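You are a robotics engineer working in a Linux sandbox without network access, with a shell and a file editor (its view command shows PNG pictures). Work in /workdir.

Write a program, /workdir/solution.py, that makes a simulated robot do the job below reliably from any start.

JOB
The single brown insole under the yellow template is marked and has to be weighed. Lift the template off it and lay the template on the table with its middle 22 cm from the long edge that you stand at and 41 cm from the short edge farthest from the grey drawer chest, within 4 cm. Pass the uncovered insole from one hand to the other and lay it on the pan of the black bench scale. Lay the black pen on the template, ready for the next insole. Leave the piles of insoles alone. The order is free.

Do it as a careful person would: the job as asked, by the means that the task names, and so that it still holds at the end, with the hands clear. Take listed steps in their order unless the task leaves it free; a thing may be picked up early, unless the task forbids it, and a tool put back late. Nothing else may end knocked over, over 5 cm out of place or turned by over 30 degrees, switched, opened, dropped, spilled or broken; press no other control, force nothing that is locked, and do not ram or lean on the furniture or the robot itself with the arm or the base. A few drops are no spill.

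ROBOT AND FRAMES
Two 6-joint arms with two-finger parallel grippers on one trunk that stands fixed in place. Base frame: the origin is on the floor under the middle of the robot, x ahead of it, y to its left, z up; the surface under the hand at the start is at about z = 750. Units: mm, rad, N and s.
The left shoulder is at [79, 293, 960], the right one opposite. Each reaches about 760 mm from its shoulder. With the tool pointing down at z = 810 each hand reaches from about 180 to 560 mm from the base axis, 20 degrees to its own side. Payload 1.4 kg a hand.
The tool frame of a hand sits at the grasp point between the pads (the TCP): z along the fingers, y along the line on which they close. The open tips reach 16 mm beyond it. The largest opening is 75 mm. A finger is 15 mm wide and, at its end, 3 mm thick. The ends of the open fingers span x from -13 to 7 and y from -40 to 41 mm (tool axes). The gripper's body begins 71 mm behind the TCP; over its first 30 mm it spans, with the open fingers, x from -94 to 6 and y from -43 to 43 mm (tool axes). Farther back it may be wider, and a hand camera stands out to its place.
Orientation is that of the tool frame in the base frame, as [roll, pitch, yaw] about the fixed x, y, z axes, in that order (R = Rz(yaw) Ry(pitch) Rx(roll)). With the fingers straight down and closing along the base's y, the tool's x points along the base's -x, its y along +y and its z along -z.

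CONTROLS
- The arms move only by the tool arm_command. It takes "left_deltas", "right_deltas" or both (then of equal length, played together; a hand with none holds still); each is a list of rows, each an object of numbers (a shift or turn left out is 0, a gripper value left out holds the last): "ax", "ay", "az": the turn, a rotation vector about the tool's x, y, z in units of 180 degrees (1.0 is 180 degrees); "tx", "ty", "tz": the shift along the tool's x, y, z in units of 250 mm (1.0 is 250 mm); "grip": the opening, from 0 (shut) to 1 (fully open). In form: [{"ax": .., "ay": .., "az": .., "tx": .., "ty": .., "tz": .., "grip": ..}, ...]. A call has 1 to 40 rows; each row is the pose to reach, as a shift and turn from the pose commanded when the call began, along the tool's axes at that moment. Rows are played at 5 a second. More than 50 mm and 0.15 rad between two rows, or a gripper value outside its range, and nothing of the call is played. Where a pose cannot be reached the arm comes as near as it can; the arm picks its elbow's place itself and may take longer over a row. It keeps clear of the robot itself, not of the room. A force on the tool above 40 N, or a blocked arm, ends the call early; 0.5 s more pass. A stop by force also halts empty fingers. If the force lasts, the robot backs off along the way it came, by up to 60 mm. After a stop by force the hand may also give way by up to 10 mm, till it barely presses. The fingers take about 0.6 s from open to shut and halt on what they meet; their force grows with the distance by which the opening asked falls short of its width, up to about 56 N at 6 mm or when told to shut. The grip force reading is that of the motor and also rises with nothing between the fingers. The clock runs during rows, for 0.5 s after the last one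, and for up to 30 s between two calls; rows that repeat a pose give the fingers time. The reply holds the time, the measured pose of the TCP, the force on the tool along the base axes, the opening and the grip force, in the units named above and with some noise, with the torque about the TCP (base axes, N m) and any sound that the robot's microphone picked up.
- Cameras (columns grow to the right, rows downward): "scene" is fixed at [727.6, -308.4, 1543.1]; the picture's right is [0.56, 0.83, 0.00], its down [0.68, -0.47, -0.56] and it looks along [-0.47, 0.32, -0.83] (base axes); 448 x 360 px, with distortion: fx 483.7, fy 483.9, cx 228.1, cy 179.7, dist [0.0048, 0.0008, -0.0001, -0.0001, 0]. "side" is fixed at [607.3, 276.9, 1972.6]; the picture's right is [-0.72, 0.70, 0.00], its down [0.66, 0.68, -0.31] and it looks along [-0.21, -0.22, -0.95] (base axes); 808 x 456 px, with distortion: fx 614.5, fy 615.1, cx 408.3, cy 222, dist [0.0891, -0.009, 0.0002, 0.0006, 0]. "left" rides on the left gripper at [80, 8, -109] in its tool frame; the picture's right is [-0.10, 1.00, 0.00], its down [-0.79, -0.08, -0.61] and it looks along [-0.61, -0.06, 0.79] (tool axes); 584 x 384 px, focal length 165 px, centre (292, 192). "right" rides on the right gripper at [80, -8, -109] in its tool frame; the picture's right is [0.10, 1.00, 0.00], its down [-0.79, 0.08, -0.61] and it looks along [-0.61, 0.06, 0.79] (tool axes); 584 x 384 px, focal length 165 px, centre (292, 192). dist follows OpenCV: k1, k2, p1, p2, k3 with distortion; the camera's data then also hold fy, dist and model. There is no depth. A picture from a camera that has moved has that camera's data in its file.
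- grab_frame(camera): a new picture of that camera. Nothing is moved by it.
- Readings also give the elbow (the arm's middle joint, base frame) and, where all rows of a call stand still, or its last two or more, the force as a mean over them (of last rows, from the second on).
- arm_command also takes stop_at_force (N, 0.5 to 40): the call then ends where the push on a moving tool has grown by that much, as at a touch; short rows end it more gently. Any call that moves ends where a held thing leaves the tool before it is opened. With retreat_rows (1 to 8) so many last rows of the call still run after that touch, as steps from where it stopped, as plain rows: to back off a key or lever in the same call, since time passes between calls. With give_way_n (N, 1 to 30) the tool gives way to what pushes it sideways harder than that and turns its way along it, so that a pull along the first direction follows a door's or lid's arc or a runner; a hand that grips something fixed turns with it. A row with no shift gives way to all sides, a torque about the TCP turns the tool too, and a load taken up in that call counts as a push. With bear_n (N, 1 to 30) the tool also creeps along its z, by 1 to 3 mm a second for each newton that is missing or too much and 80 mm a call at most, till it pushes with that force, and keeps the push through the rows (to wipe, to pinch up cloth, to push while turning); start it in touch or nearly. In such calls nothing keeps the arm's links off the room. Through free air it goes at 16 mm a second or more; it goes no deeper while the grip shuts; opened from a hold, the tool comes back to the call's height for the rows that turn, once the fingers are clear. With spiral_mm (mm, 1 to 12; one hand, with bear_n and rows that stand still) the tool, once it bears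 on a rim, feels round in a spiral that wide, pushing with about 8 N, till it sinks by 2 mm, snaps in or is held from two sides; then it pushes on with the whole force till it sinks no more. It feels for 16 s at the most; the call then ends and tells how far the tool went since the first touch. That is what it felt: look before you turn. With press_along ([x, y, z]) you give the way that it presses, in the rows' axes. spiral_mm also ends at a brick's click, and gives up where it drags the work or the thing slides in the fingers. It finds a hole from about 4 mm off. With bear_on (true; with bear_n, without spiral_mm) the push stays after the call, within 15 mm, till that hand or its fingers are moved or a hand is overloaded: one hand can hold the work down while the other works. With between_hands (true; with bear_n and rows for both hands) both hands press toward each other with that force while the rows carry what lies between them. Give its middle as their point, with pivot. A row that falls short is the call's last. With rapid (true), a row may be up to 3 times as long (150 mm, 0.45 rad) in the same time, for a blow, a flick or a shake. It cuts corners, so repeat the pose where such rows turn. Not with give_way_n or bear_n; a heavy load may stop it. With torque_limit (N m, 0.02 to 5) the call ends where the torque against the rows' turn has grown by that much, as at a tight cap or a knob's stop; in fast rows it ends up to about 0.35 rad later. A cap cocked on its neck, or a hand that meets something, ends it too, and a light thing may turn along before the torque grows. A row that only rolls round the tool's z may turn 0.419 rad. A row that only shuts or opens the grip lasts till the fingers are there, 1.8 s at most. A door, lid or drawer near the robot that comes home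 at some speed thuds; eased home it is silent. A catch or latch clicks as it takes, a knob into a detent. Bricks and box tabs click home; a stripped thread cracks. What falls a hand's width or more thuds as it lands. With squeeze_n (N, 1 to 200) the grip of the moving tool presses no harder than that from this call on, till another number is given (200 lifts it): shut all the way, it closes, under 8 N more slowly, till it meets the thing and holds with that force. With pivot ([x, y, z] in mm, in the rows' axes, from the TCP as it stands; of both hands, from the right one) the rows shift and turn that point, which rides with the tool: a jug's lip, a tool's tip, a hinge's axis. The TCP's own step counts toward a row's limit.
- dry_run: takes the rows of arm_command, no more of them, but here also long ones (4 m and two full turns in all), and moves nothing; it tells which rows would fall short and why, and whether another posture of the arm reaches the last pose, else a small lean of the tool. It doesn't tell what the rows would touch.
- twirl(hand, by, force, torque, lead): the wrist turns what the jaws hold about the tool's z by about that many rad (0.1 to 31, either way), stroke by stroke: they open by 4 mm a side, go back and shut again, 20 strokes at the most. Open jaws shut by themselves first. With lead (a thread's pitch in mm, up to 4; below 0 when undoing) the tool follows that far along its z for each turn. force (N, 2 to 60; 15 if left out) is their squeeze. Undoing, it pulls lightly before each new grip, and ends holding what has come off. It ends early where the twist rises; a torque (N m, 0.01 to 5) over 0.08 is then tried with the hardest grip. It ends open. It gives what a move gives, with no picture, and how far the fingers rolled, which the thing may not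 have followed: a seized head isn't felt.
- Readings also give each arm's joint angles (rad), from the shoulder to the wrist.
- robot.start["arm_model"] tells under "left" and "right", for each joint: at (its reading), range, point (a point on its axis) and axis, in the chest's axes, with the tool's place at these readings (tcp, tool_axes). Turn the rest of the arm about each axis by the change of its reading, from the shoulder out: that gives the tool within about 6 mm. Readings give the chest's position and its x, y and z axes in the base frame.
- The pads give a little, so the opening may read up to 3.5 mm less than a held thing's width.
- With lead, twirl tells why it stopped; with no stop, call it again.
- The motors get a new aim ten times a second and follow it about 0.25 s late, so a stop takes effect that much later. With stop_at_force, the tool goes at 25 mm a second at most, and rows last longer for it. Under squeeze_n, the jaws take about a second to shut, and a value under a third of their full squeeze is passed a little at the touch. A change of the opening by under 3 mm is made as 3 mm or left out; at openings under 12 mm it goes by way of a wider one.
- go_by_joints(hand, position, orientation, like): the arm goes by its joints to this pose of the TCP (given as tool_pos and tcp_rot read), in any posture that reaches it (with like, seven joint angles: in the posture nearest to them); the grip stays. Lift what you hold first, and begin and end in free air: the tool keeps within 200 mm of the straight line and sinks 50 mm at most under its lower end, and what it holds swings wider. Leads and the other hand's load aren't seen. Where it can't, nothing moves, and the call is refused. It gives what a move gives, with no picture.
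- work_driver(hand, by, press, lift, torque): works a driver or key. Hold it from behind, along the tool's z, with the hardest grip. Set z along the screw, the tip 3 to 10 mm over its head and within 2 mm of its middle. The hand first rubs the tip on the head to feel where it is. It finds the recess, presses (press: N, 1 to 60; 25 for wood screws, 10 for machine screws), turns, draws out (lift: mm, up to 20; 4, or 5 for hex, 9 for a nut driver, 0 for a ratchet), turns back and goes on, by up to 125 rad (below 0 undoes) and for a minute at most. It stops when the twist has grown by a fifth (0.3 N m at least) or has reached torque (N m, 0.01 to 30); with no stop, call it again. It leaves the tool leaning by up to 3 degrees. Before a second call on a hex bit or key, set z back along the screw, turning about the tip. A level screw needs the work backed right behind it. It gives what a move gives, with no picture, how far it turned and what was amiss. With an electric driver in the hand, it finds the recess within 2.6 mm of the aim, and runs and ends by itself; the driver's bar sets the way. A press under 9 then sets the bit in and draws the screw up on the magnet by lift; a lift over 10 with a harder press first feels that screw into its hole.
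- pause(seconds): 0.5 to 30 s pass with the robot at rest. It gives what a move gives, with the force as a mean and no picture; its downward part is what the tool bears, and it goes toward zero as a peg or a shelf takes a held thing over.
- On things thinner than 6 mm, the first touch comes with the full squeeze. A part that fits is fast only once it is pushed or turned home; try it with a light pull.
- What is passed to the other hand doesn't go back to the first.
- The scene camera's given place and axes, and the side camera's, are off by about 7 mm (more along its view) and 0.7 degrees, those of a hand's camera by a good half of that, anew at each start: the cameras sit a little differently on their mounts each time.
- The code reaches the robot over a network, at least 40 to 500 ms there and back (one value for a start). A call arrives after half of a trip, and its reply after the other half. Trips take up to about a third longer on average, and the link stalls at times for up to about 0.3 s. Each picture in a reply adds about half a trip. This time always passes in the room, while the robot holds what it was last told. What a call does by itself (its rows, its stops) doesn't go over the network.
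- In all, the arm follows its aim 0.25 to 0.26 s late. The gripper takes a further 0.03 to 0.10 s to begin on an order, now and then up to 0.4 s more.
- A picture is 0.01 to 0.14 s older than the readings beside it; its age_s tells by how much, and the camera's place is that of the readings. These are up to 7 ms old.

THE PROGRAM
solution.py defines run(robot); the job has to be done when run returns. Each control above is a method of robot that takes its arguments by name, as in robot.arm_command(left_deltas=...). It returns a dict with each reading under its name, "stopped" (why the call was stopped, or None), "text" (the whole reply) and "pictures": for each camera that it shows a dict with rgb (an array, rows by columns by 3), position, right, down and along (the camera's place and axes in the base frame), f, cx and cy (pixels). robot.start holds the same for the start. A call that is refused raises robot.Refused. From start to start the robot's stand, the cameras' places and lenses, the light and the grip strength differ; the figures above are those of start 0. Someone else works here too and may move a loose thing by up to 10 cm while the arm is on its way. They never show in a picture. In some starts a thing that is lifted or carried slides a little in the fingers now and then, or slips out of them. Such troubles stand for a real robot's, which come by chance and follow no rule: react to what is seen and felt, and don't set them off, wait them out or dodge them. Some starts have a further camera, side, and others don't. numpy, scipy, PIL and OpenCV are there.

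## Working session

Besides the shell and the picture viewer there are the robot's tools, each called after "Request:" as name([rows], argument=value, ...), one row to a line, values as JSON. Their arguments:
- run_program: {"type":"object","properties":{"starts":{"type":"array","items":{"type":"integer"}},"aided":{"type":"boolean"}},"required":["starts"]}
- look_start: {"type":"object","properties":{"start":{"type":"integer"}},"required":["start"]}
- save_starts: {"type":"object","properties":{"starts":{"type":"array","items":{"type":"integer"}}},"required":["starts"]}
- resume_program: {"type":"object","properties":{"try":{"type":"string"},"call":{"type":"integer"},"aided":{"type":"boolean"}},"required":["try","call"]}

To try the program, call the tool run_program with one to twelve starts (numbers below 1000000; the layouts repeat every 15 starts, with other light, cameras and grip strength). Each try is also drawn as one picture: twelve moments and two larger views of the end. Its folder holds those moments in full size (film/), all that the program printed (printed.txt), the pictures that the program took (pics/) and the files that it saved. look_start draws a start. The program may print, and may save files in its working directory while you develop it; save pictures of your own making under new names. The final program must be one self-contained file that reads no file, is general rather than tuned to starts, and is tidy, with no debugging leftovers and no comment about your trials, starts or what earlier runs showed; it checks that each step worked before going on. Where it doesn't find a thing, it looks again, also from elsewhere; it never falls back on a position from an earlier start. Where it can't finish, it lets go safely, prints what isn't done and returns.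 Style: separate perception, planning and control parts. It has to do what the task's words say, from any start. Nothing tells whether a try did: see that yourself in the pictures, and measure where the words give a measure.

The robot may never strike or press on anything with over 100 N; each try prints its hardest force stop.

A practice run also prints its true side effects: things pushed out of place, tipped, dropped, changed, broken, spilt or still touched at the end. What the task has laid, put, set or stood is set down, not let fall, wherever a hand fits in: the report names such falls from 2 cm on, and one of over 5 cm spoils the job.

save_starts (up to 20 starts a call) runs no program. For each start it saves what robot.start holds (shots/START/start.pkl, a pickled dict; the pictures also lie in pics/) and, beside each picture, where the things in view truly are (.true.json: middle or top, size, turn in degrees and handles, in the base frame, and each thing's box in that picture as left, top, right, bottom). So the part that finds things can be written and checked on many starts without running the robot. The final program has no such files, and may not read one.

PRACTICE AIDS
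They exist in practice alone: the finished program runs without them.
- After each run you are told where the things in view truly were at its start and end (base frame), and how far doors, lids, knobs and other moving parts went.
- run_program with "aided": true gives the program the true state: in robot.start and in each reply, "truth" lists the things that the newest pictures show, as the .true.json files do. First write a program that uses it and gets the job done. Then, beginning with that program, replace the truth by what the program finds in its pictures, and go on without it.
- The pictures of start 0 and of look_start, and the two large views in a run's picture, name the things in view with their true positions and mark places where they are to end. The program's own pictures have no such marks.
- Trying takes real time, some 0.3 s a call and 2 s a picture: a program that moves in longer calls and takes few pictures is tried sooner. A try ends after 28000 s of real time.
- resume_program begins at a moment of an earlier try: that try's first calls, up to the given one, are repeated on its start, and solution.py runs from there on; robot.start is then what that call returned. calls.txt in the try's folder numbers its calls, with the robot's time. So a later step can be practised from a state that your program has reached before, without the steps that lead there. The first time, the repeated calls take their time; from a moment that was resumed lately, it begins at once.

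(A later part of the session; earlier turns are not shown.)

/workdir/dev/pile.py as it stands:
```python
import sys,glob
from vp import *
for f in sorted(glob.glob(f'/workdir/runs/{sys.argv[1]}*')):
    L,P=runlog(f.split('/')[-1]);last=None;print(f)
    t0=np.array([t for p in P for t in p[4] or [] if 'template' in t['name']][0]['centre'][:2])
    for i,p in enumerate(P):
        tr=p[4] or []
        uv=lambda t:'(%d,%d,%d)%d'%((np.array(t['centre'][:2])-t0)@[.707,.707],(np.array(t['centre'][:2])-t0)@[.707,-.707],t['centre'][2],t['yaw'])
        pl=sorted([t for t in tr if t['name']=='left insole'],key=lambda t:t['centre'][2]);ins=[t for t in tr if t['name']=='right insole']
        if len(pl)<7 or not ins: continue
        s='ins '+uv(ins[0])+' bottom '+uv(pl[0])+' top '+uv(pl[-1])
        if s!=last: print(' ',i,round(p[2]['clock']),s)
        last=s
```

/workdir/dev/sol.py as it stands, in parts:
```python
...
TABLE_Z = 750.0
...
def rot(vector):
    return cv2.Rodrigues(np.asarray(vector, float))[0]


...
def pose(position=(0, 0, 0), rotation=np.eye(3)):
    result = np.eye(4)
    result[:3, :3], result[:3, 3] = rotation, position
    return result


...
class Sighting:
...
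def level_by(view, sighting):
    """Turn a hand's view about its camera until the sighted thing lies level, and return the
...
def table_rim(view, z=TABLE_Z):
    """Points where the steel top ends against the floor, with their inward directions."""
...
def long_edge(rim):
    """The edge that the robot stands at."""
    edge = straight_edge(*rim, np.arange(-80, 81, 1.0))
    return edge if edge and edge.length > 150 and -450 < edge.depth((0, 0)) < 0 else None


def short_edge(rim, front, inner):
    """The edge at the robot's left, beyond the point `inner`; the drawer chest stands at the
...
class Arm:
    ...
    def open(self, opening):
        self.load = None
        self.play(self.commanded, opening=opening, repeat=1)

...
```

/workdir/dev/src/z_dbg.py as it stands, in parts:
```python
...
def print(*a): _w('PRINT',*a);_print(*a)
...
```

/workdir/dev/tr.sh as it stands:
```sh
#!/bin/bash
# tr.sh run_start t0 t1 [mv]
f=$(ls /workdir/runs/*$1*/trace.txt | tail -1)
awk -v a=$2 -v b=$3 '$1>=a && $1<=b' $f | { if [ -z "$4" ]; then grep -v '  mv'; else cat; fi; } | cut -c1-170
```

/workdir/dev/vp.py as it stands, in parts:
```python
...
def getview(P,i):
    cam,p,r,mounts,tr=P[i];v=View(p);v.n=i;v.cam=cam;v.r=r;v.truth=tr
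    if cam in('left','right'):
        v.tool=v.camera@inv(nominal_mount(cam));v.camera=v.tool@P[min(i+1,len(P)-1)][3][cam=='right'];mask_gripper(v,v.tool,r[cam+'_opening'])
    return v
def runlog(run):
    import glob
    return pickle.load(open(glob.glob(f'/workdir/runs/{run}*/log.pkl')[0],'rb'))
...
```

Request:
run_program(starts=[0,1,2,3], aided=true)

```text
start 0: the program ran to its end; ended at 309 s after 321 calls; force stops 0; side effects: none; picture: runs/017_start0/film.png
truly, at the start (base frame, mm): left marking template middle [501.0, 98.0, 759.0], turned -45.0 degrees; table marking spot top [481.0, -85.0, 750.0], turned -135.0 degrees; right insole middle [510.0, 99.0, 756.0], turned -45.0 degrees; bench scale pan top [380.0, -225.0, 768.0], turned -135.0 degrees; pen middle [305.0, -11.0, 755.0], turned -108.0 degrees; bench scale tare button middle [268.0, -190.0, 769.0], slid to -0.0 (shut 0.0, open 2.0); left insole middle [611.0, 197.0, 791.0], turned -45.0 degrees; left insole middle [608.0, 202.0, 785.0], turned -45.0 degrees; bench scale middle [368.0, -212.0, 759.0], turned -135.0 degrees; left insole middle [619.0, 214.0, 780.0], turned -47.0 degrees; left insole middle [624.0, 230.0, 774.0], turned -49.0 degrees; left insole middle [629.0, 243.0, 767.0], turned -51.0 degrees; left insole middle [633.0, 253.0, 761.0], turned -51.0 degrees; left insole middle [636.0, 262.0, 755.0], turned -52.0 degrees; paper slip middle [541.0, -272.0, 751.0], its own corners [[532.0, -228.0, 750.0], [497.0, -264.0, 750.0], [549.0, -316.0, 750.0], [585.0, -281.0, 750.0]], 100% lying open; marked left insole middle [273.0, -479.0, 805.0], turned 136.0 degrees
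truly, at the end (base frame, mm): left marking template middle [476.0, -34.0, 755.0], turned -46.0 degrees; table marking spot top [481.0, -85.0, 750.0], turned -135.0 degrees; right insole middle [376.0, -229.0, 773.0], turned -138.0 degrees; bench scale pan top [380.0, -225.0, 768.0], turned -135.0 degrees; pen middle [488.0, -45.0, 764.0], turned -45.0 degrees; marked left insole middle [275.0, -495.0, 824.0], turned 131.0 degrees; marked left insole middle [273.0, -489.0, 818.0], turned 132.0 degrees; marked left insole middle [279.0, -492.0, 812.0], turned 132.0 degrees; marked left insole middle [273.0, -479.0, 805.0], turned 136.0 degrees; marked left insole middle [285.0, -487.0, 799.0], turned 135.0 degrees; marked left insole middle [283.0, -482.0, 793.0], turned 136.0 degrees; marked left insole middle [292.0, -486.0, 787.0], turned 138.0 degrees; marked left insole middle [300.0, -485.0, 781.0], turned 138.0 degrees; marked left insole middle [294.0, -482.0, 775.0], turned 136.0 degrees; marked left insole middle [288.0, -467.0, 768.0], turned 137.0 degrees; marked left insole middle [300.0, -476.0, 761.0], turned 142.0 degrees
truly, parts that move: bench scale tare button slides from 0 (shut) to 2 (open) mm: -0 at the start, -0 to -0 on the way, -0 at the end
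Setback in laying the template at its place on the table: the template slipped out of the left hand.
Done: laying the template at its place on the table
Done: passing the insole from hand to hand onto the scale
Done: laying the pen on the template

start 1: the program ran to its end; ended at 274 s after 225 calls; force stops 0; side effects: none; picture: runs/017_start1/film.png
truly, at the start (base frame, mm): left marking template middle [607.0, 205.0, 759.0], turned -45.0 degrees; table marking spot top [587.0, 21.0, 750.0], turned -135.0 degrees; right insole middle [616.0, 206.0, 756.0], turned -45.0 degrees; bench scale pan top [487.0, -119.0, 768.0], turned -135.0 degrees; pen middle [412.0, 95.0, 755.0], turned -108.0 degrees; bench scale tare button middle [374.0, -84.0, 769.0], slid to -0.0 (shut 0.0, open 2.0); bench scale middle [474.0, -106.0, 759.0], turned -135.0 degrees; marked left insole middle [379.0, -373.0, 805.0], turned 136.0 degrees; marked left insole middle [379.0, -383.0, 818.0], turned 132.0 degrees; marked left insole middle [381.0, -389.0, 824.0], turned 131.0 degrees; marked left insole middle [385.0, -386.0, 812.0], turned 132.0 degrees; marked left insole middle [389.0, -376.0, 793.0], turned 136.0 degrees; marked left insole middle [391.0, -381.0, 799.0], turned 135.0 degrees; marked left insole middle [395.0, -361.0, 768.0], turned 137.0 degrees; marked left insole middle [398.0, -380.0, 787.0], turned 138.0 degrees; marked left insole middle [400.0, -376.0, 775.0], turned 136.0 degrees
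truly, at the end (base frame, mm): left marking template middle [594.0, 63.0, 755.0], turned -46.0 degrees; table marking spot top [587.0, 21.0, 750.0], turned -135.0 degrees; right insole middle [484.0, -127.0, 773.0], turned -139.0 degrees; bench scale pan top [487.0, -119.0, 768.0], turned -135.0 degrees; pen middle [603.0, 56.0, 764.0], turned -46.0 degrees; marked left insole middle [381.0, -389.0, 824.0], turned 131.0 degrees; marked left insole middle [379.0, -383.0, 818.0], turned 132.0 degrees; marked left insole middle [385.0, -386.0, 812.0], turned 132.0 degrees; marked left insole middle [379.0, -373.0, 805.0], turned 136.0 degrees; marked left insole middle [391.0, -381.0, 799.0], turned 135.0 degrees; marked left insole middle [389.0, -376.0, 793.0], turned 136.0 degrees; marked left insole middle [398.0, -380.0, 787.0], turned 138.0 degrees; marked left insole middle [406.0, -379.0, 781.0], turned 138.0 degrees; marked left insole middle [400.0, -376.0, 775.0], turned 136.0 degrees; marked left insole middle [395.0, -361.0, 768.0], turned 137.0 degrees; marked left insole middle [406.0, -370.0, 761.0], turned 142.0 degrees
truly, parts that move: bench scale tare button slides from 0 (shut) to 2 (open) mm: -0 at the start, -0 to -0 on the way, -0 at the end
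Done: laying the template at its place on the table
Done: passing the insole from hand to hand onto the scale
Done: laying the pen on the template

start 2: the program ran to its end; ended at 314 s after 235 calls; force stops 0; side effects: none; picture: runs/017_start2/film.png
truly, at the start (base frame, mm): left marking template middle [608.0, 63.0, 759.0], turned -45.0 degrees; table marking spot top [587.0, -120.0, 750.0], turned -135.0 degrees; right insole middle [616.0, 64.0, 756.0], turned -45.0 degrees; bench scale pan top [486.0, -260.0, 768.0], turned -135.0 degrees; pen middle [412.0, -47.0, 755.0], turned -108.0 degrees; bench scale tare button middle [374.0, -226.0, 769.0], slid to -0.0 (shut 0.0, open 2.0); bench scale middle [474.0, -247.0, 759.0], turned -135.0 degrees; marked left insole middle [379.0, -514.0, 805.0], turned 136.0 degrees; marked left insole middle [379.0, -524.0, 818.0], turned 132.0 degrees; marked left insole middle [394.0, -502.0, 768.0], turned 137.0 degrees; marked left insole middle [389.0, -517.0, 793.0], turned 136.0 degrees; marked left insole middle [381.0, -531.0, 824.0], turned 131.0 degrees; marked left insole middle [385.0, -528.0, 812.0], turned 132.0 degrees; marked left insole middle [391.0, -522.0, 799.0], turned 135.0 degrees; marked left insole middle [398.0, -521.0, 787.0], turned 138.0 degrees; marked left insole middle [400.0, -517.0, 775.0], turned 136.0 degrees
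truly, at the end (base frame, mm): left marking template middle [590.0, -95.0, 755.0], turned -36.0 degrees; table marking spot top [587.0, -120.0, 750.0], turned -135.0 degrees; right insole middle [475.0, -260.0, 773.0], turned -138.0 degrees; bench scale pan top [486.0, -260.0, 768.0], turned -135.0 degrees; pen middle [593.0, -99.0, 764.0], turned 158.0 degrees; marked left insole middle [381.0, -531.0, 824.0], turned 131.0 degrees; marked left insole middle [379.0, -524.0, 818.0], turned 132.0 degrees; marked left insole middle [379.0, -514.0, 805.0], turned 136.0 degrees; marked left insole middle [385.0, -528.0, 812.0], turned 132.0 degrees; marked left insole middle [391.0, -522.0, 799.0], turned 135.0 degrees; marked left insole middle [389.0, -517.0, 793.0], turned 136.0 degrees; marked left insole middle [398.0, -521.0, 787.0], turned 138.0 degrees; marked left insole middle [394.0, -502.0, 768.0], turned 137.0 degrees; marked left insole middle [406.0, -520.0, 781.0], turned 138.0 degrees; marked left insole middle [400.0, -517.0, 775.0], turned 136.0 degrees; marked left insole middle [406.0, -512.0, 761.0], turned 142.0 degrees
truly, parts that move: bench scale tare button slides from 0 (shut) to 2 (open) mm: -0 at the start, -0 to -0 on the way, -0 at the end
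Setback in passing the insole from hand to hand onto the scale: the left hand does not get to its place.
Done: laying the template at its place on the table
Done: passing the insole from hand to hand onto the scale
Done: laying the pen on the template

start 3: the program ran to its end; ended at 308 s after 293 calls; force stops 0; side effects: none; picture: runs/017_start3/film.png
truly, at the start (base frame, mm): left marking template middle [537.0, 134.0, 759.0], turned -45.0 degrees; table marking spot top [516.0, -49.0, 750.0], turned -135.0 degrees; right insole middle [545.0, 135.0, 756.0], turned -45.0 degrees; bench scale pan top [416.0, -190.0, 768.0], turned -135.0 degrees; pen middle [341.0, 24.0, 755.0], turned -108.0 degrees; bench scale tare button middle [303.0, -155.0, 769.0], slid to -0.0 (shut 0.0, open 2.0); bench scale middle [403.0, -177.0, 759.0], turned -135.0 degrees; paper slip middle [576.0, -237.0, 751.0], its own corners [[568.0, -193.0, 750.0], [532.0, -228.0, 750.0], [585.0, -281.0, 750.0], [620.0, -245.0, 750.0]], 100% lying open; marked left insole middle [308.0, -444.0, 805.0], turned 136.0 degrees; marked left insole middle [308.0, -454.0, 818.0], turned 132.0 degrees; marked left insole middle [311.0, -460.0, 824.0], turned 131.0 degrees; marked left insole middle [314.0, -457.0, 812.0], turned 132.0 degrees; marked left insole middle [318.0, -447.0, 793.0], turned 136.0 degrees; marked left insole middle [324.0, -432.0, 768.0], turned 137.0 degrees; marked left insole middle [321.0, -452.0, 799.0], turned 135.0 degrees; marked left insole middle [327.0, -450.0, 787.0], turned 138.0 degrees
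truly, at the end (base frame, mm): left marking template middle [497.0, -17.0, 755.0], turned -46.0 degrees; table marking spot top [516.0, -49.0, 750.0], turned -135.0 degrees; right insole middle [419.0, -189.0, 773.0], turned -136.0 degrees; bench scale pan top [416.0, -190.0, 768.0], turned -135.0 degrees; pen middle [508.0, -23.0, 764.0], turned -45.0 degrees; marked left insole middle [311.0, -460.0, 824.0], turned 131.0 degrees; marked left insole middle [308.0, -454.0, 818.0], turned 132.0 degrees; marked left insole middle [314.0, -457.0, 812.0], turned 132.0 degrees; marked left insole middle [308.0, -444.0, 805.0], turned 136.0 degrees; marked left insole middle [321.0, -452.0, 799.0], turned 135.0 degrees; marked left insole middle [318.0, -447.0, 793.0], turned 136.0 degrees; marked left insole middle [327.0, -450.0, 787.0], turned 138.0 degrees; marked left insole middle [335.0, -449.0, 781.0], turned 138.0 degrees; marked left insole middle [330.0, -446.0, 775.0], turned 136.0 degrees; marked left insole middle [324.0, -432.0, 768.0], turned 137.0 degrees; marked left insole middle [335.0, -441.0, 761.0], turned 142.0 degrees
truly, parts that move: bench scale tare button slides from 0 (shut) to 2 (open) mm: -0 at the start, -0 to -0 on the way, -0 at the end
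Setback in passing the insole from hand to hand onto the scale: the insole has moved.
Done: laying the template at its place on the table
Done: passing the insole from hand to hand onto the scale
Done: laying the pen on the template
```

```bash
cd /workdir/dev; python3 pile.py 017; for s in 0 1 2 3; do echo; echo S$s; grep -h "SHOVED\|crowd\|swing\|PRINT S\|goal\|  long\|  short" ../runs/017_start$s/trace.txt | cut -c1-150; done
```

```text
/workdir/runs/017_start0
  4 12 ins (7,5,756)-45 bottom (211,-20,755)-52 top (147,7,791)-45
  12 40 ins (7,4,756)-45 bottom (211,-20,755)-52 top (147,7,791)-45
  15 57 ins (7,6,755)-45 bottom (211,-20,755)-52 top (147,7,791)-45
  16 62 ins (7,7,756)-45 bottom (211,-20,755)-52 top (147,7,791)-45
  29 125 ins (97,8,756)-36 bottom (211,-20,755)-52 top (147,7,791)-45
  34 150 ins (91,36,756)-23 bottom (211,-20,755)-52 top (147,7,791)-45
  39 170 ins (91,39,756)-22 bottom (211,-20,755)-52 top (147,7,791)-45
  46 200 ins (-68,-12,793)-91 bottom (211,-20,755)-52 top (147,7,791)-45
  49 210 ins (-68,-12,792)-91 bottom (211,-20,755)-52 top (147,7,791)-45
  51 224 ins (-69,-12,792)-91 bottom (211,-20,755)-52 top (147,7,791)-45
/workdir/runs/017_start1
  5 18 ins (7,5,756)-45 bottom (210,-19,755)-52 top (147,8,791)-45
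  23 114 ins (21,9,756)-39 bottom (210,-19,755)-52 top (147,8,791)-45
  27 132 ins (21,7,789)-39 bottom (210,-19,755)-52 top (147,8,791)-45
/workdir/runs/017_start2
  2 9 ins (6,4,756)-45 bottom (209,-20,755)-52 top (146,7,791)-45
  25 139 ins (7,4,792)-44 bottom (209,-20,755)-52 top (146,7,791)-45
  26 143 ins (-75,2,792)-91 bottom (209,-20,755)-52 top (146,7,791)-45
  27 149 ins (-77,2,792)-91 bottom (209,-20,755)-52 top (146,7,791)-45
  28 151 ins (-77,2,791)-91 bottom (209,-20,755)-52 top (146,7,791)-45
  30 160 ins (-77,2,790)-90 bottom (209,-20,755)-52 top (146,7,791)-45
/workdir/runs/017_start3
  8 24 ins (6,4,756)-45 bottom (210,-19,755)-52 top (146,7,791)-45
  9 32 ins (6,4,755)-45 bottom (210,-19,755)-52 top (146,7,791)-45
  24 104 ins (81,-7,756)-34 bottom (210,-19,755)-52 top (146,7,791)-45
  36 146 ins (78,4,756)-27 bottom (210,-19,755)-52 top (146,7,791)-45
  46 194 ins (-86,-7,788)-90 bottom (210,-19,755)-52 top (146,7,791)-45

S0
   8.6   long None
   8.6   long [353.1 139.1] -45.9 428
   8.6   short None
  10.3   long [367.9 162.8] -46.4 487
  10.3   short [743.1 262. ] -136.3 251
  11.8   long [378.2 182.9] -46.9 391
  11.8   short [781.6 238.8] -137.0 299
  11.8 goal [470.9 -38.1 758. ] [  0.    0.  -46.6]
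  30.5 PRINT Setback in laying the template at its place on the table: the template slipped out of the left hand.
 109.7 SHOVED 95 5
 124.9 crowd 0.83 0.00 1.0
 124.9 == swing_heel
 149.5 crowd 0.27 0.00 1.0
 149.5 == swing_heel
 170.4 crowd 0.29 0.00 1.0
 170.4 crowd 0.69 0.00 1.0

S1
   9.6   long None
   9.6   long [411.9 192.9] -44.8 444
   9.6   short [791.8 401. ] -134.4 197
  12.0   long [487.3 272.7] -46.0 378
  12.0   short [917.9 321.3] -134.8 486
  12.0 goal [590.4  65.5 758. ] [  0.    0.  -45.9]
  94.6 SHOVED 80 55
 110.4 crowd 0.00 0.00 0
 110.4 crowd 0.00 0.00 0

S2
   9.3   long [438.3  68.9] -45.0 503
   9.3   short [788.5 277.1] -134.6 161
   9.3   long [378.4  21.8] -44.8 464
   9.3   short [783.2 285.5] -134.3 147
  11.6   long [469.8 113. ] -44.2 384
  11.6   short [903.3 172. ] -134.3 488
  11.6 goal [582.4 -90.5 758. ] [  0.    0.  -44.5]
  90.7 PRINT Setback in passing the insole from hand to hand onto the scale: the left hand does not get to its place.
 115.0 crowd 0.00 0.00 0
 115.0 crowd 0.00 0.00 0

S3
   8.5   long [430.4 220.3] -45.7 328
   8.5   short None
   8.5   long [354.2 122.2] -45.7 423
   8.5   short None
  10.4   long [395.1 187.7] -46.6 487
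  10.4   short [767.3 288.9] -137.1 259
  12.0   long [399.  198.4] -46.8 377
  12.0   short [811.6 252. ] -137.2 304
  12.0 goal [497.3 -17.3 758. ] [  0.    0.  -46.4]
  88.2 SHOVED 75 0
 104.2 crowd 0.40 0.00 1.0
 104.2 == swing_heel
 116.3 PRINT Setback in passing the insole from hand to hand onto the scale: the insole has moved.
 121.4 crowd 0.40 0.00 1.0
 121.4 == swing_heel
 142.3 crowd 0.21 0.00 1.0
 142.3 == swing_heel
 161.1 crowd 0.29 0.00 1.0
 161.1 crowd 0.58 0.00 1.0
```

```bash
cd /workdir/dev; ./tr.sh 017_start1 0 15; ./tr.sh 017_start0 0 15; ./tr.sh 017_start0 131 171 1
```

```text
   0.0 == measure_table
   4.7   search 0 template 0.84 [608. 204.] -45; 0.46 [686. 126.] 135;
   4.7   search 1 template 0.80 [606. 202.] -45; 0.45 [686. 124.] 135; 0.40 [602. 150.] 6;
   9.6   mount 0.88 [ 1.6  2.4 -1. ]
   9.6   search 2 template 0.85 [606. 202.] -45; 0.48 [684. 126.] 135; 0.41 [602. 150.] 6;
   9.6   fit 2 template 0.99 w1.00 [605.3 204.3 759. ] [  2.    0.1 -44.6]
   9.6   long None
   9.6   long [411.9 192.9] -44.8 444
   9.6   short [791.8 401. ] -134.4 197
  12.0   mount 0.78 [ 1.8  2.5 -1.2]
  12.0   search 3 template 0.84 [607.3 202.3] -45; 0.47 [685.3 128.3] 135; 0.41 [603.3 152.3] 6;
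  12.0   fit 3 template 0.99 w1.00 [606.  205.8 759.1] [  1.6   0.1 -44.6]
  12.0   fit 3 insole 0.81 w1.00 [614.9 204.3 751.2] [ -3.7   0.2 -44.7]
  12.0   long [487.3 272.7] -46.0 378
  12.0   short [917.9 321.3] -134.8 486
  12.0 goal [590.4  65.5 758. ] [  0.    0.  -45.9]
  12.0 == pick
  14.4   mount 0.91 [ 1.7  2.4 -1. ]
  14.4   search 4 template 0.86 [608.  203.8] -45; 0.48 [684.  129.8] 135; 0.41 [604.  153.8] 6;
  14.4   fit 4 template 0.99 w1.00 [606.3 206.3 759.1] [  2.    0.1 -44.4]
  14.4 plan left -23 0.0 35 [590.4  65.5 758. ] [  0.    0.  -45.9]
  14.4 == lift
   0.0 == measure_table
   4.4   search 0 template 0.87 [508.  98.] -45; 0.47 [586.  20.] 135;
   4.4   search 1 template 0.83 [508. 108.] -45; 0.43 [582.  28.] 132; 0.40 [502.  54.] 6;
   8.6   mount 0.94 [-1.3 -0.5  1.2]
   8.6   search 2 template 0.70 [504.  86.] -48; 0.42 [584.   6.] 135; 0.41 [508.  34.] -3;
   8.6   fit 2 template 0.99 w1.00 [503.1  89.9 763.3] [  1.5  -3.3 -46.1]
   8.6   long None
   8.6   long [353.1 139.1] -45.9 428
   8.6   short None
  10.3   mount 0.94 [-1.3 -0.6  1.2]
  10.3   search 3 template 0.64 [505.1  87.9] -45;
  10.3   fit 3 template 1.00 w1.00 [504.4  91.9 767. ] [  2.1  -3.6 -45.9]
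  10.3   fit 3 insole 0.84 w1.00 [513.4  90.8 759.9] [ -2.   -3.  -46.2]
  10.3   long [367.9 162.8] -46.4 487
  10.3   short [743.1 262. ] -136.3 251
  11.8   mount 0.87 [-1.4 -0.5  1.3]
  11.8   search 4 template 0.66 [503.1  87.9] -48; 0.41 [575.1   1.9] 129;
  11.8   fit 4 template 0.99 w1.00 [504.6  94.5 766. ] [  1.5  -3.4 -45.8]
  11.8   fit 4 insole 0.82 w1.00 [513.2  92.  758.4] [ -3.6  -4.1 -45.9]
  11.8   long [378.2 182.9] -46.9 391
  11.8   short [781.6 238.8] -137.0 299
  11.8 goal [470.9 -38.1 758. ] [  0.    0.  -46.6]
  11.8 == pick
  13.9   mount 0.91 [-1.3 -0.5  1.3]
  13.9   search 5 template 0.69 [506.6  88.5] -45; 0.42 [580.6   6.5] 132; 0.41 [508.6  36.5] -3;
  13.9   fit 5 template 0.98 w1.00 [503.5  91.4 763.9] [  2.   -3.3 -45.9]
  13.9 plan left -23 0.0 35 [470.9 -38.1 758. ] [  0.    0.  -46.6]
  13.9 == lift
 131.2     mv l [466.2 251.1 770.1] err [-1.7  1.  -1.3] F [-1.7  0.6  0.2] o 4.0 0.1   
 132.0     mv l [467.  250.7 770.6] err [-2.9  0.9 -3.3] F [-0.9  1.1 -1.5] o 4.0 0.0   
 132.0   fit 31 insole 1.00 w1.00 [574.5 157.7 763.3] [  0.6  -2.2 -37.9]
 132.0  follow insole [-142.     8.1   12.9]
 133.0     mv l [471.1 248.8 770. ] err [0.4 1.2 2.7] F [-1.   0.4  2.9] o 4.0 0.1   
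 133.7     mv l [469.9 248.9 764.5] err [2.5 1.6 3.3] F [0.  0.3 2.1] o 4.0 0.0   
 134.5     mv l [469.2 248.5 764.1] err [4.1 1.6 3.5] F [0.3 0.2 1.4] o 4.0 0.0   
 135.3     mv l [466.5 248.3 762.4] err [3.1 1.5 1.9] F [0.8 0.6 0.7] o 4.0 0.1   
 136.1     mv l [466.4 248.4 762.4] err [1.9 1.4 0.4] F [-0.6  0.4  0.5] o 4.0 0.1   
 136.1   fit 32 insole 0.81 w1.00 [574.3 157.7 763.4] [  0.6  -2.5 -37.9]
 136.1  follow insole [-141.3    6.     5.2]
 137.0     mv l [466.4 248.3 762. ] err [1.9 1.3 2.5] F [-0.7  0.2  1.3] o 4.0 0.1   
 137.8     mv l [466.4 248.4 759.8] err [1.9 1.4 2.8] F [-0.2  0.8  1.9] o 4.0 0.0   
 138.6     mv l [466.5 248.4 757.8] err [2.  1.4 3.3] F [-0.8  1.5  3.8] o 4.0 0.0   
 139.4     mv l [467.4 248.6 755.9] err [2.8 1.6 3.9] F [0.5 0.3 1.9] o 4.0 0.1   
 140.2     mv l [467.3 248.5 752.5] err [2.8 1.5 3. ] F [-1.1 -0.1  2. ] o 4.0 0.1   
 140.9     mv l [467.6 248.5 752.2] err [3.  1.5 5.2] F [0.8 0.9 4.1] o 4.0 0.2   
 141.7     mv l [467.6 248.4 752. ] err [3.  1.4 7.5] F [-1.2  1.4  6.1] o 4.0 0.1   
 141.7 touch False [467.6 248.4 752. ]
 141.7   fit 33 insole 0.64 w1.00 [571.4 156.8 762.7] [  1.7  -2.3 -39.6]
 141.7  follow insole [-139.3    4.8   -5. ]
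 143.1     mv l [467.8 247.2 751.9] err [-7.1  8.9  4.5] F [-9.2  3.6  8. ] o 4.0 0.5   
 145.7     mv l [472.4 183.9 754.8] err [7.2 2.2 7.2] F [1.6 1.5 1.7] o 4.0 0.4   
 147.0     mv l [457.9 195.9 820.8] err [ 0.9 -0.8 -4. ] F [ 4.  -0.3 -2. ] o 4.0 0.1   
 148.0     mv l [455.3 196.2 853.6] err [-2.5  0.3 -6.4] F [-0.8 -0.6 -3.4] o 4.0 0.0   
 149.5     mv l [561.6 137.3 879.3] err [0.9 0.5 4.3] F [-12.8   3.5  -2.7] o 74.4 0.0   
 149.5   mount 0.78 [-1.4 -0.6  1.4]
 149.5   search 34 insole 0.60 [599.9 127. ] -24; 0.40 [649.9 117. ] -12;
 149.5   fit 34 insole 0.77 w1.00 [593.7 130.5 757. ] [ -1.7  -2.3 -24. ]
 149.5 plan left -77 0.0 42 [593.7 130.5 757. ] [  0.   0. -24.]
 149.5 crowd 0.27 0.00 1.0
 149.5 == swing_heel
 149.5 plan left -140 0.0 35 [593.7 130.5 757. ] [  0.   0. -24.]
 151.6     mv l [465.7 195.6 786.6] err [-1.4  0.9 -4.5] F [ 5.9 -2.  -2.8] o 26.7 0.0   
 152.4     mv l [466.8 194.2 789.9] err [-2.   0.6 -5.7] F [ 1.6 -1.8 -1.9] o 9.3 0.1   
 152.4   fit 35 insole 0.93 w1.00 [592.  133.5 763.5] [ -1.   -2.1 -24.1]
 152.4  follow insole [-138.2    4.4   31.7]
 153.9     mv l [470.7 194.2 782.3] err [ 1.9 -1.5  4.1] F [ 2.2 -0.4  1. ] o 9.3 0.1   
 155.2     mv l [465.3 196.1 770.6] err [ 0.9 -2.   2.4] F [-0.9  1.   2. ] o 9.9 0.1   
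 155.2   fit 36 insole 1.00 w1.00 [590.7 132.8 762.2] [ -0.4  -2.  -24.5]
 155.2  follow insole [-140.5    6.8   13.5]
 156.1     mv l [465.9 197.  764.4] err [ 1.1 -1.3  3.6] F [-0.4  0.6  1.6] o 3.7 0.1   
 156.9     mv l [465.6 196.5 762.8] err [ 1.  -1.2  3.2] F [-1.5  0.5  1.8] o 3.7 0.1   
 156.9   fit 37 insole 0.83 w1.00 [590.9 132.9 762.7] [ -0.5  -2.4 -24.2]
 156.9  follow insole [-140.7    7.6    6.2]
 157.8     mv l [466.1 196.7 760.8] err [ 1.5 -1.   3.7] F [-1.6  0.1  2.1] o 3.7 0.0   
 158.6     mv l [466.7 196.7 758.6] err [ 2.1 -1.   4. ] F [ 0.5 -0.5  1.4] o 3.7 0.1   
 159.4     mv l [466.8 196.5 755.4] err [ 2.2 -1.2  3.3] F [1.  0.5 1.8] o 3.7 0.1   
 160.2     mv l [467.4 196.4 753.5] err [ 2.8 -1.3  3.9] F [ 0.4 -1.   2.2] o 3.7 0.1   
 161.0     mv l [466.9 196.  752.5] err [ 2.3 -1.7  5.4] F [ 2.6 -0.6  3.5] o 3.7 0.1   
 161.8     mv l [466.8 196.  752.1] err [ 2.2 -1.7  7.5] F [-3.2  0.3  6.2] o 3.7 0.1   
 162.5     mv l [467.  196.2 752. ] err [ 2.4 -1.5  9.9] F [-3.4  1.1  8.1] o 3.7 0.0   
 162.5 touch True [467.  196.2 752. ]
 162.5   fit 38 insole 0.65 w1.00 [591.5 133.7 763. ] [ -0.7  -3.  -23.4]
 162.5  follow insole [-139.7    8.6   -3.2]
 163.9     mv l [467.1 195.5 752. ] err [-9.9  3.2  7. ] F [-12.4   4.3  12.8] o 3.7 0.1   
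 166.4     mv l [467.5 188.  751.1] err [-14.9  49.6   6.3] F [-11.4  10.8  15.8] o 2.8 0.1   
 167.8     mv l [464.6 155.2 808.9] err [ 14.5 -37.7 -12.5] F [ 5.7 -1.3 -2.1] o 3.7 0.1   
 168.8     mv l [460.1 157.7 855.9] err [-4.3  2.4 -4. ] F [-3.   1.1 -2.4] o 3.7 0.1   
 170.4     mv l [586.1 114.7 880.2] err [-0.3  3.3  5.1] F [-12.4   5.2  -2.5] o 75.0 0.0   
 170.4   mount 0.78 [-1.6 -0.6  1.6]
 170.4   search 39 insole 0.50 [602.2 125.8] -24; 0.40 [654.2 123.8] -6;
 170.4   fit 39 insole 0.71 w1.00 [593.1 129.5 759.8] [ -4.4  -0.8 -22.6]
 170.4 plan left -77 0.0 42 [593.1 129.5 759.8] [  0.    0.  -22.6]
 170.4 crowd 0.29 0.00 1.0
 170.4 crowd 0.69 0.00 1.0
 170.4 == lift
```

```bash
cd /workdir/dev; cat > t11.py <<'E'
import glob,re,sys
from vp import *
np.set_printoptions(precision=1,suppress=True,linewidth=200)
ST=np.array([(501,98),(607,205),(608,63),(537,134),(572,98),(572,169)],float)
U=np.array([1,1])/2**.5;V=np.array([1,-1])/2**.5
rows=[]
for f in sorted(glob.glob('/workdir/runs/01[3-9]*/log.pkl')+glob.glob('/workdir/runs/02*/log.pkl')):
    run=f.split('/')[-2];L,P=runlog(run)
    tr=open(f.replace('log.pkl','trace.txt')).read()
    if ' goal ' not in tr: continue
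    head=tr[:tr.index(' goal ')]
    ids=[int(x) for x in re.findall(r'fit (\d+) insole',head)]
    for i in ids:
        v=getview(P,i);T=[l for l in L if l[1]==i and l[2]=='template'][-1];I=[l for l in L if l[1]==i and l[2]=='insole'][-1]
        cam=T[3].copy();s=ST[np.argmin(norm(ST-T[5][:2,3],axis=1))]
        out=[]
        for name,ps,rest in(('none',None,0),('ins',I[5],6),('tpl',T[5]@pose(rotation=rot([-np.radians(2.5),0,0])),9)):
            v.camera=cam.copy();z=TABLE_Z if ps is None else level_by(v,Sighting(ps,1))-rest
            rim=table_rim(v,z);fr=long_edge(rim);sd=fr and short_edge(rim,fr,T[5][:2,3])
            out+=[(fr.point-s)@V+134.4 if fr else np.nan,(sd.point-s)@U-276.4 if sd else np.nan]
        e=lambda M:np.degrees(Rotation.from_matrix(M[:3,:3]).as_euler('xyz'))[:2]
        rows.append(out);print(run,i,'T',e(T[5]),'%.0f'%T[5][2,3],'I',e(I[5]),'%.0f q%.2f'%(I[5][2,3],I[6]),np.array(out))
rows=np.array(rows);print(np.nanmean(rows,0),np.nanstd(rows,0),np.nanmax(abs(rows),0))
E
python3 t11.py
```

```text
013_start0 2 T [ 1.6 -3.5] 766 I [-1.5 -2.8] 759 q0.81 [ 7.7 -2.9 -4.7  5.3 -8.5 -2.2]
014_start101 2 T [2.9 4. ] 751 I [-0.5  3.8] 741 q0.79 [-18.7 -20.9   0.1  -1.3  -1.2 -13.5]
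014_start102 2 T [ 5.8 -0. ] 756 I [ 1.9 -0.6] 744 q0.78 [ -7.4   5.9  -7.2  -1.3  -7.2 -18.9]
014_start103 2 T [-2.6  5.3] 742 I [-4.8  4.9] 731 q0.77 [-21.7 -51.6   3.9   3.5   3.2   1.9]
014_start104 2 T [ 2.1 -0.5] 762 I [-0.6 -1.3] 749 q0.80 [ 4.   2.7  0.8 11.4  1.   3.7]
014_start105 2 T [ 1.6 -2.6] 767 I [-1.1 -3.7] 754 q0.82 [ 7.4 -4.8 -7.6  3.9 -5.7 -5. ]
014_start106 2 T [1.4 0.1] 758 I [-0.7 -0. ] 749 q0.74 [  0.2 -10.    1.7   0.9   0.   -0.8]
015_start101 5 T [-5.4  4.1] 748 I [-0.8  3.4] 739 q0.78 [-120.1   33.6 -102.8   54.3 -129.1  -14.5]
015_start107 5 T [-6.6 13.7] 748 I [-1.3 -0.4] 752 q0.75 [ 2.2 -5.5  1.5  7.8 24.7  nan]
015_start108 5 T [-4.8  5. ] 763 I [-0.  -0.3] 746 q0.78 [-104.3   -8.7 -103.3   -1.8 -119.7  -61.9]
015_start109 5 T [-4.8 10.3] 774 I [-2.5 -1.4] 756 q0.81 [-44.8  -7.3 -51.3  12.6 -73.6 -74.2]
016_start107 3 T [ 1.2 -0.4] 761 I [-2.2 -0.8] 751 q0.75 [ 2.6 -6.   0.3 14.8 -0.4  1.8]
016_start109 3 T [ 1.5 -1.6] 766 I [-2.7 -1.6] 756 q0.81 [ 5.7 -5.  -1.9 17.2 -3.  -3.5]
016_start109 4 T [ 0.4 -1.8] 765 I [-2.9 -1.8] 757 q0.77 [ 5.2 -4.9 -2.  14.7 -3.8  5.1]
017_start0 3 T [ 2.1 -3.6] 767 I [-2. -3.] 760 q0.84 [ 7.4 -0.9 -5.6 10.7 -8.8 -5.9]
017_start0 4 T [ 1.5 -3.4] 766 I [-3.6 -4.1] 758 q0.82 [  5.6  -0.4 -12.4  21.6  -9.9  -0.4]
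017_start1 3 T [1.6 0.1] 759 I [-3.7  0.2] 751 q0.81 [ 0.9 -9.2  1.9 25.7  1.  -2.1]
017_start2 3 T [ 0.9 -1. ] 763 I [-1.8 -1.2] 753 q0.75 [ 5.2 -5.7  1.4  9.4 -0.5  1.4]
017_start3 3 T [1.9 0. ] 759 I [ 0.2 -0.3] 747 q0.77 [-5.  -9.5 -3.9 -4.1 -4.9 -4.7]
017_start3 4 T [1.1 0. ] 758 I [-1.2 -0.7] 748 q0.78 [ -7.6 -10.5  -8.7   1.3  -7.2   0.2]
[-13.8  -6.1 -15.   10.3 -17.7 -10.2] [35.2 14.5 31.5 12.9 39.5 20.9] [120.1  51.6 103.3  54.3 129.1  74.2]
```

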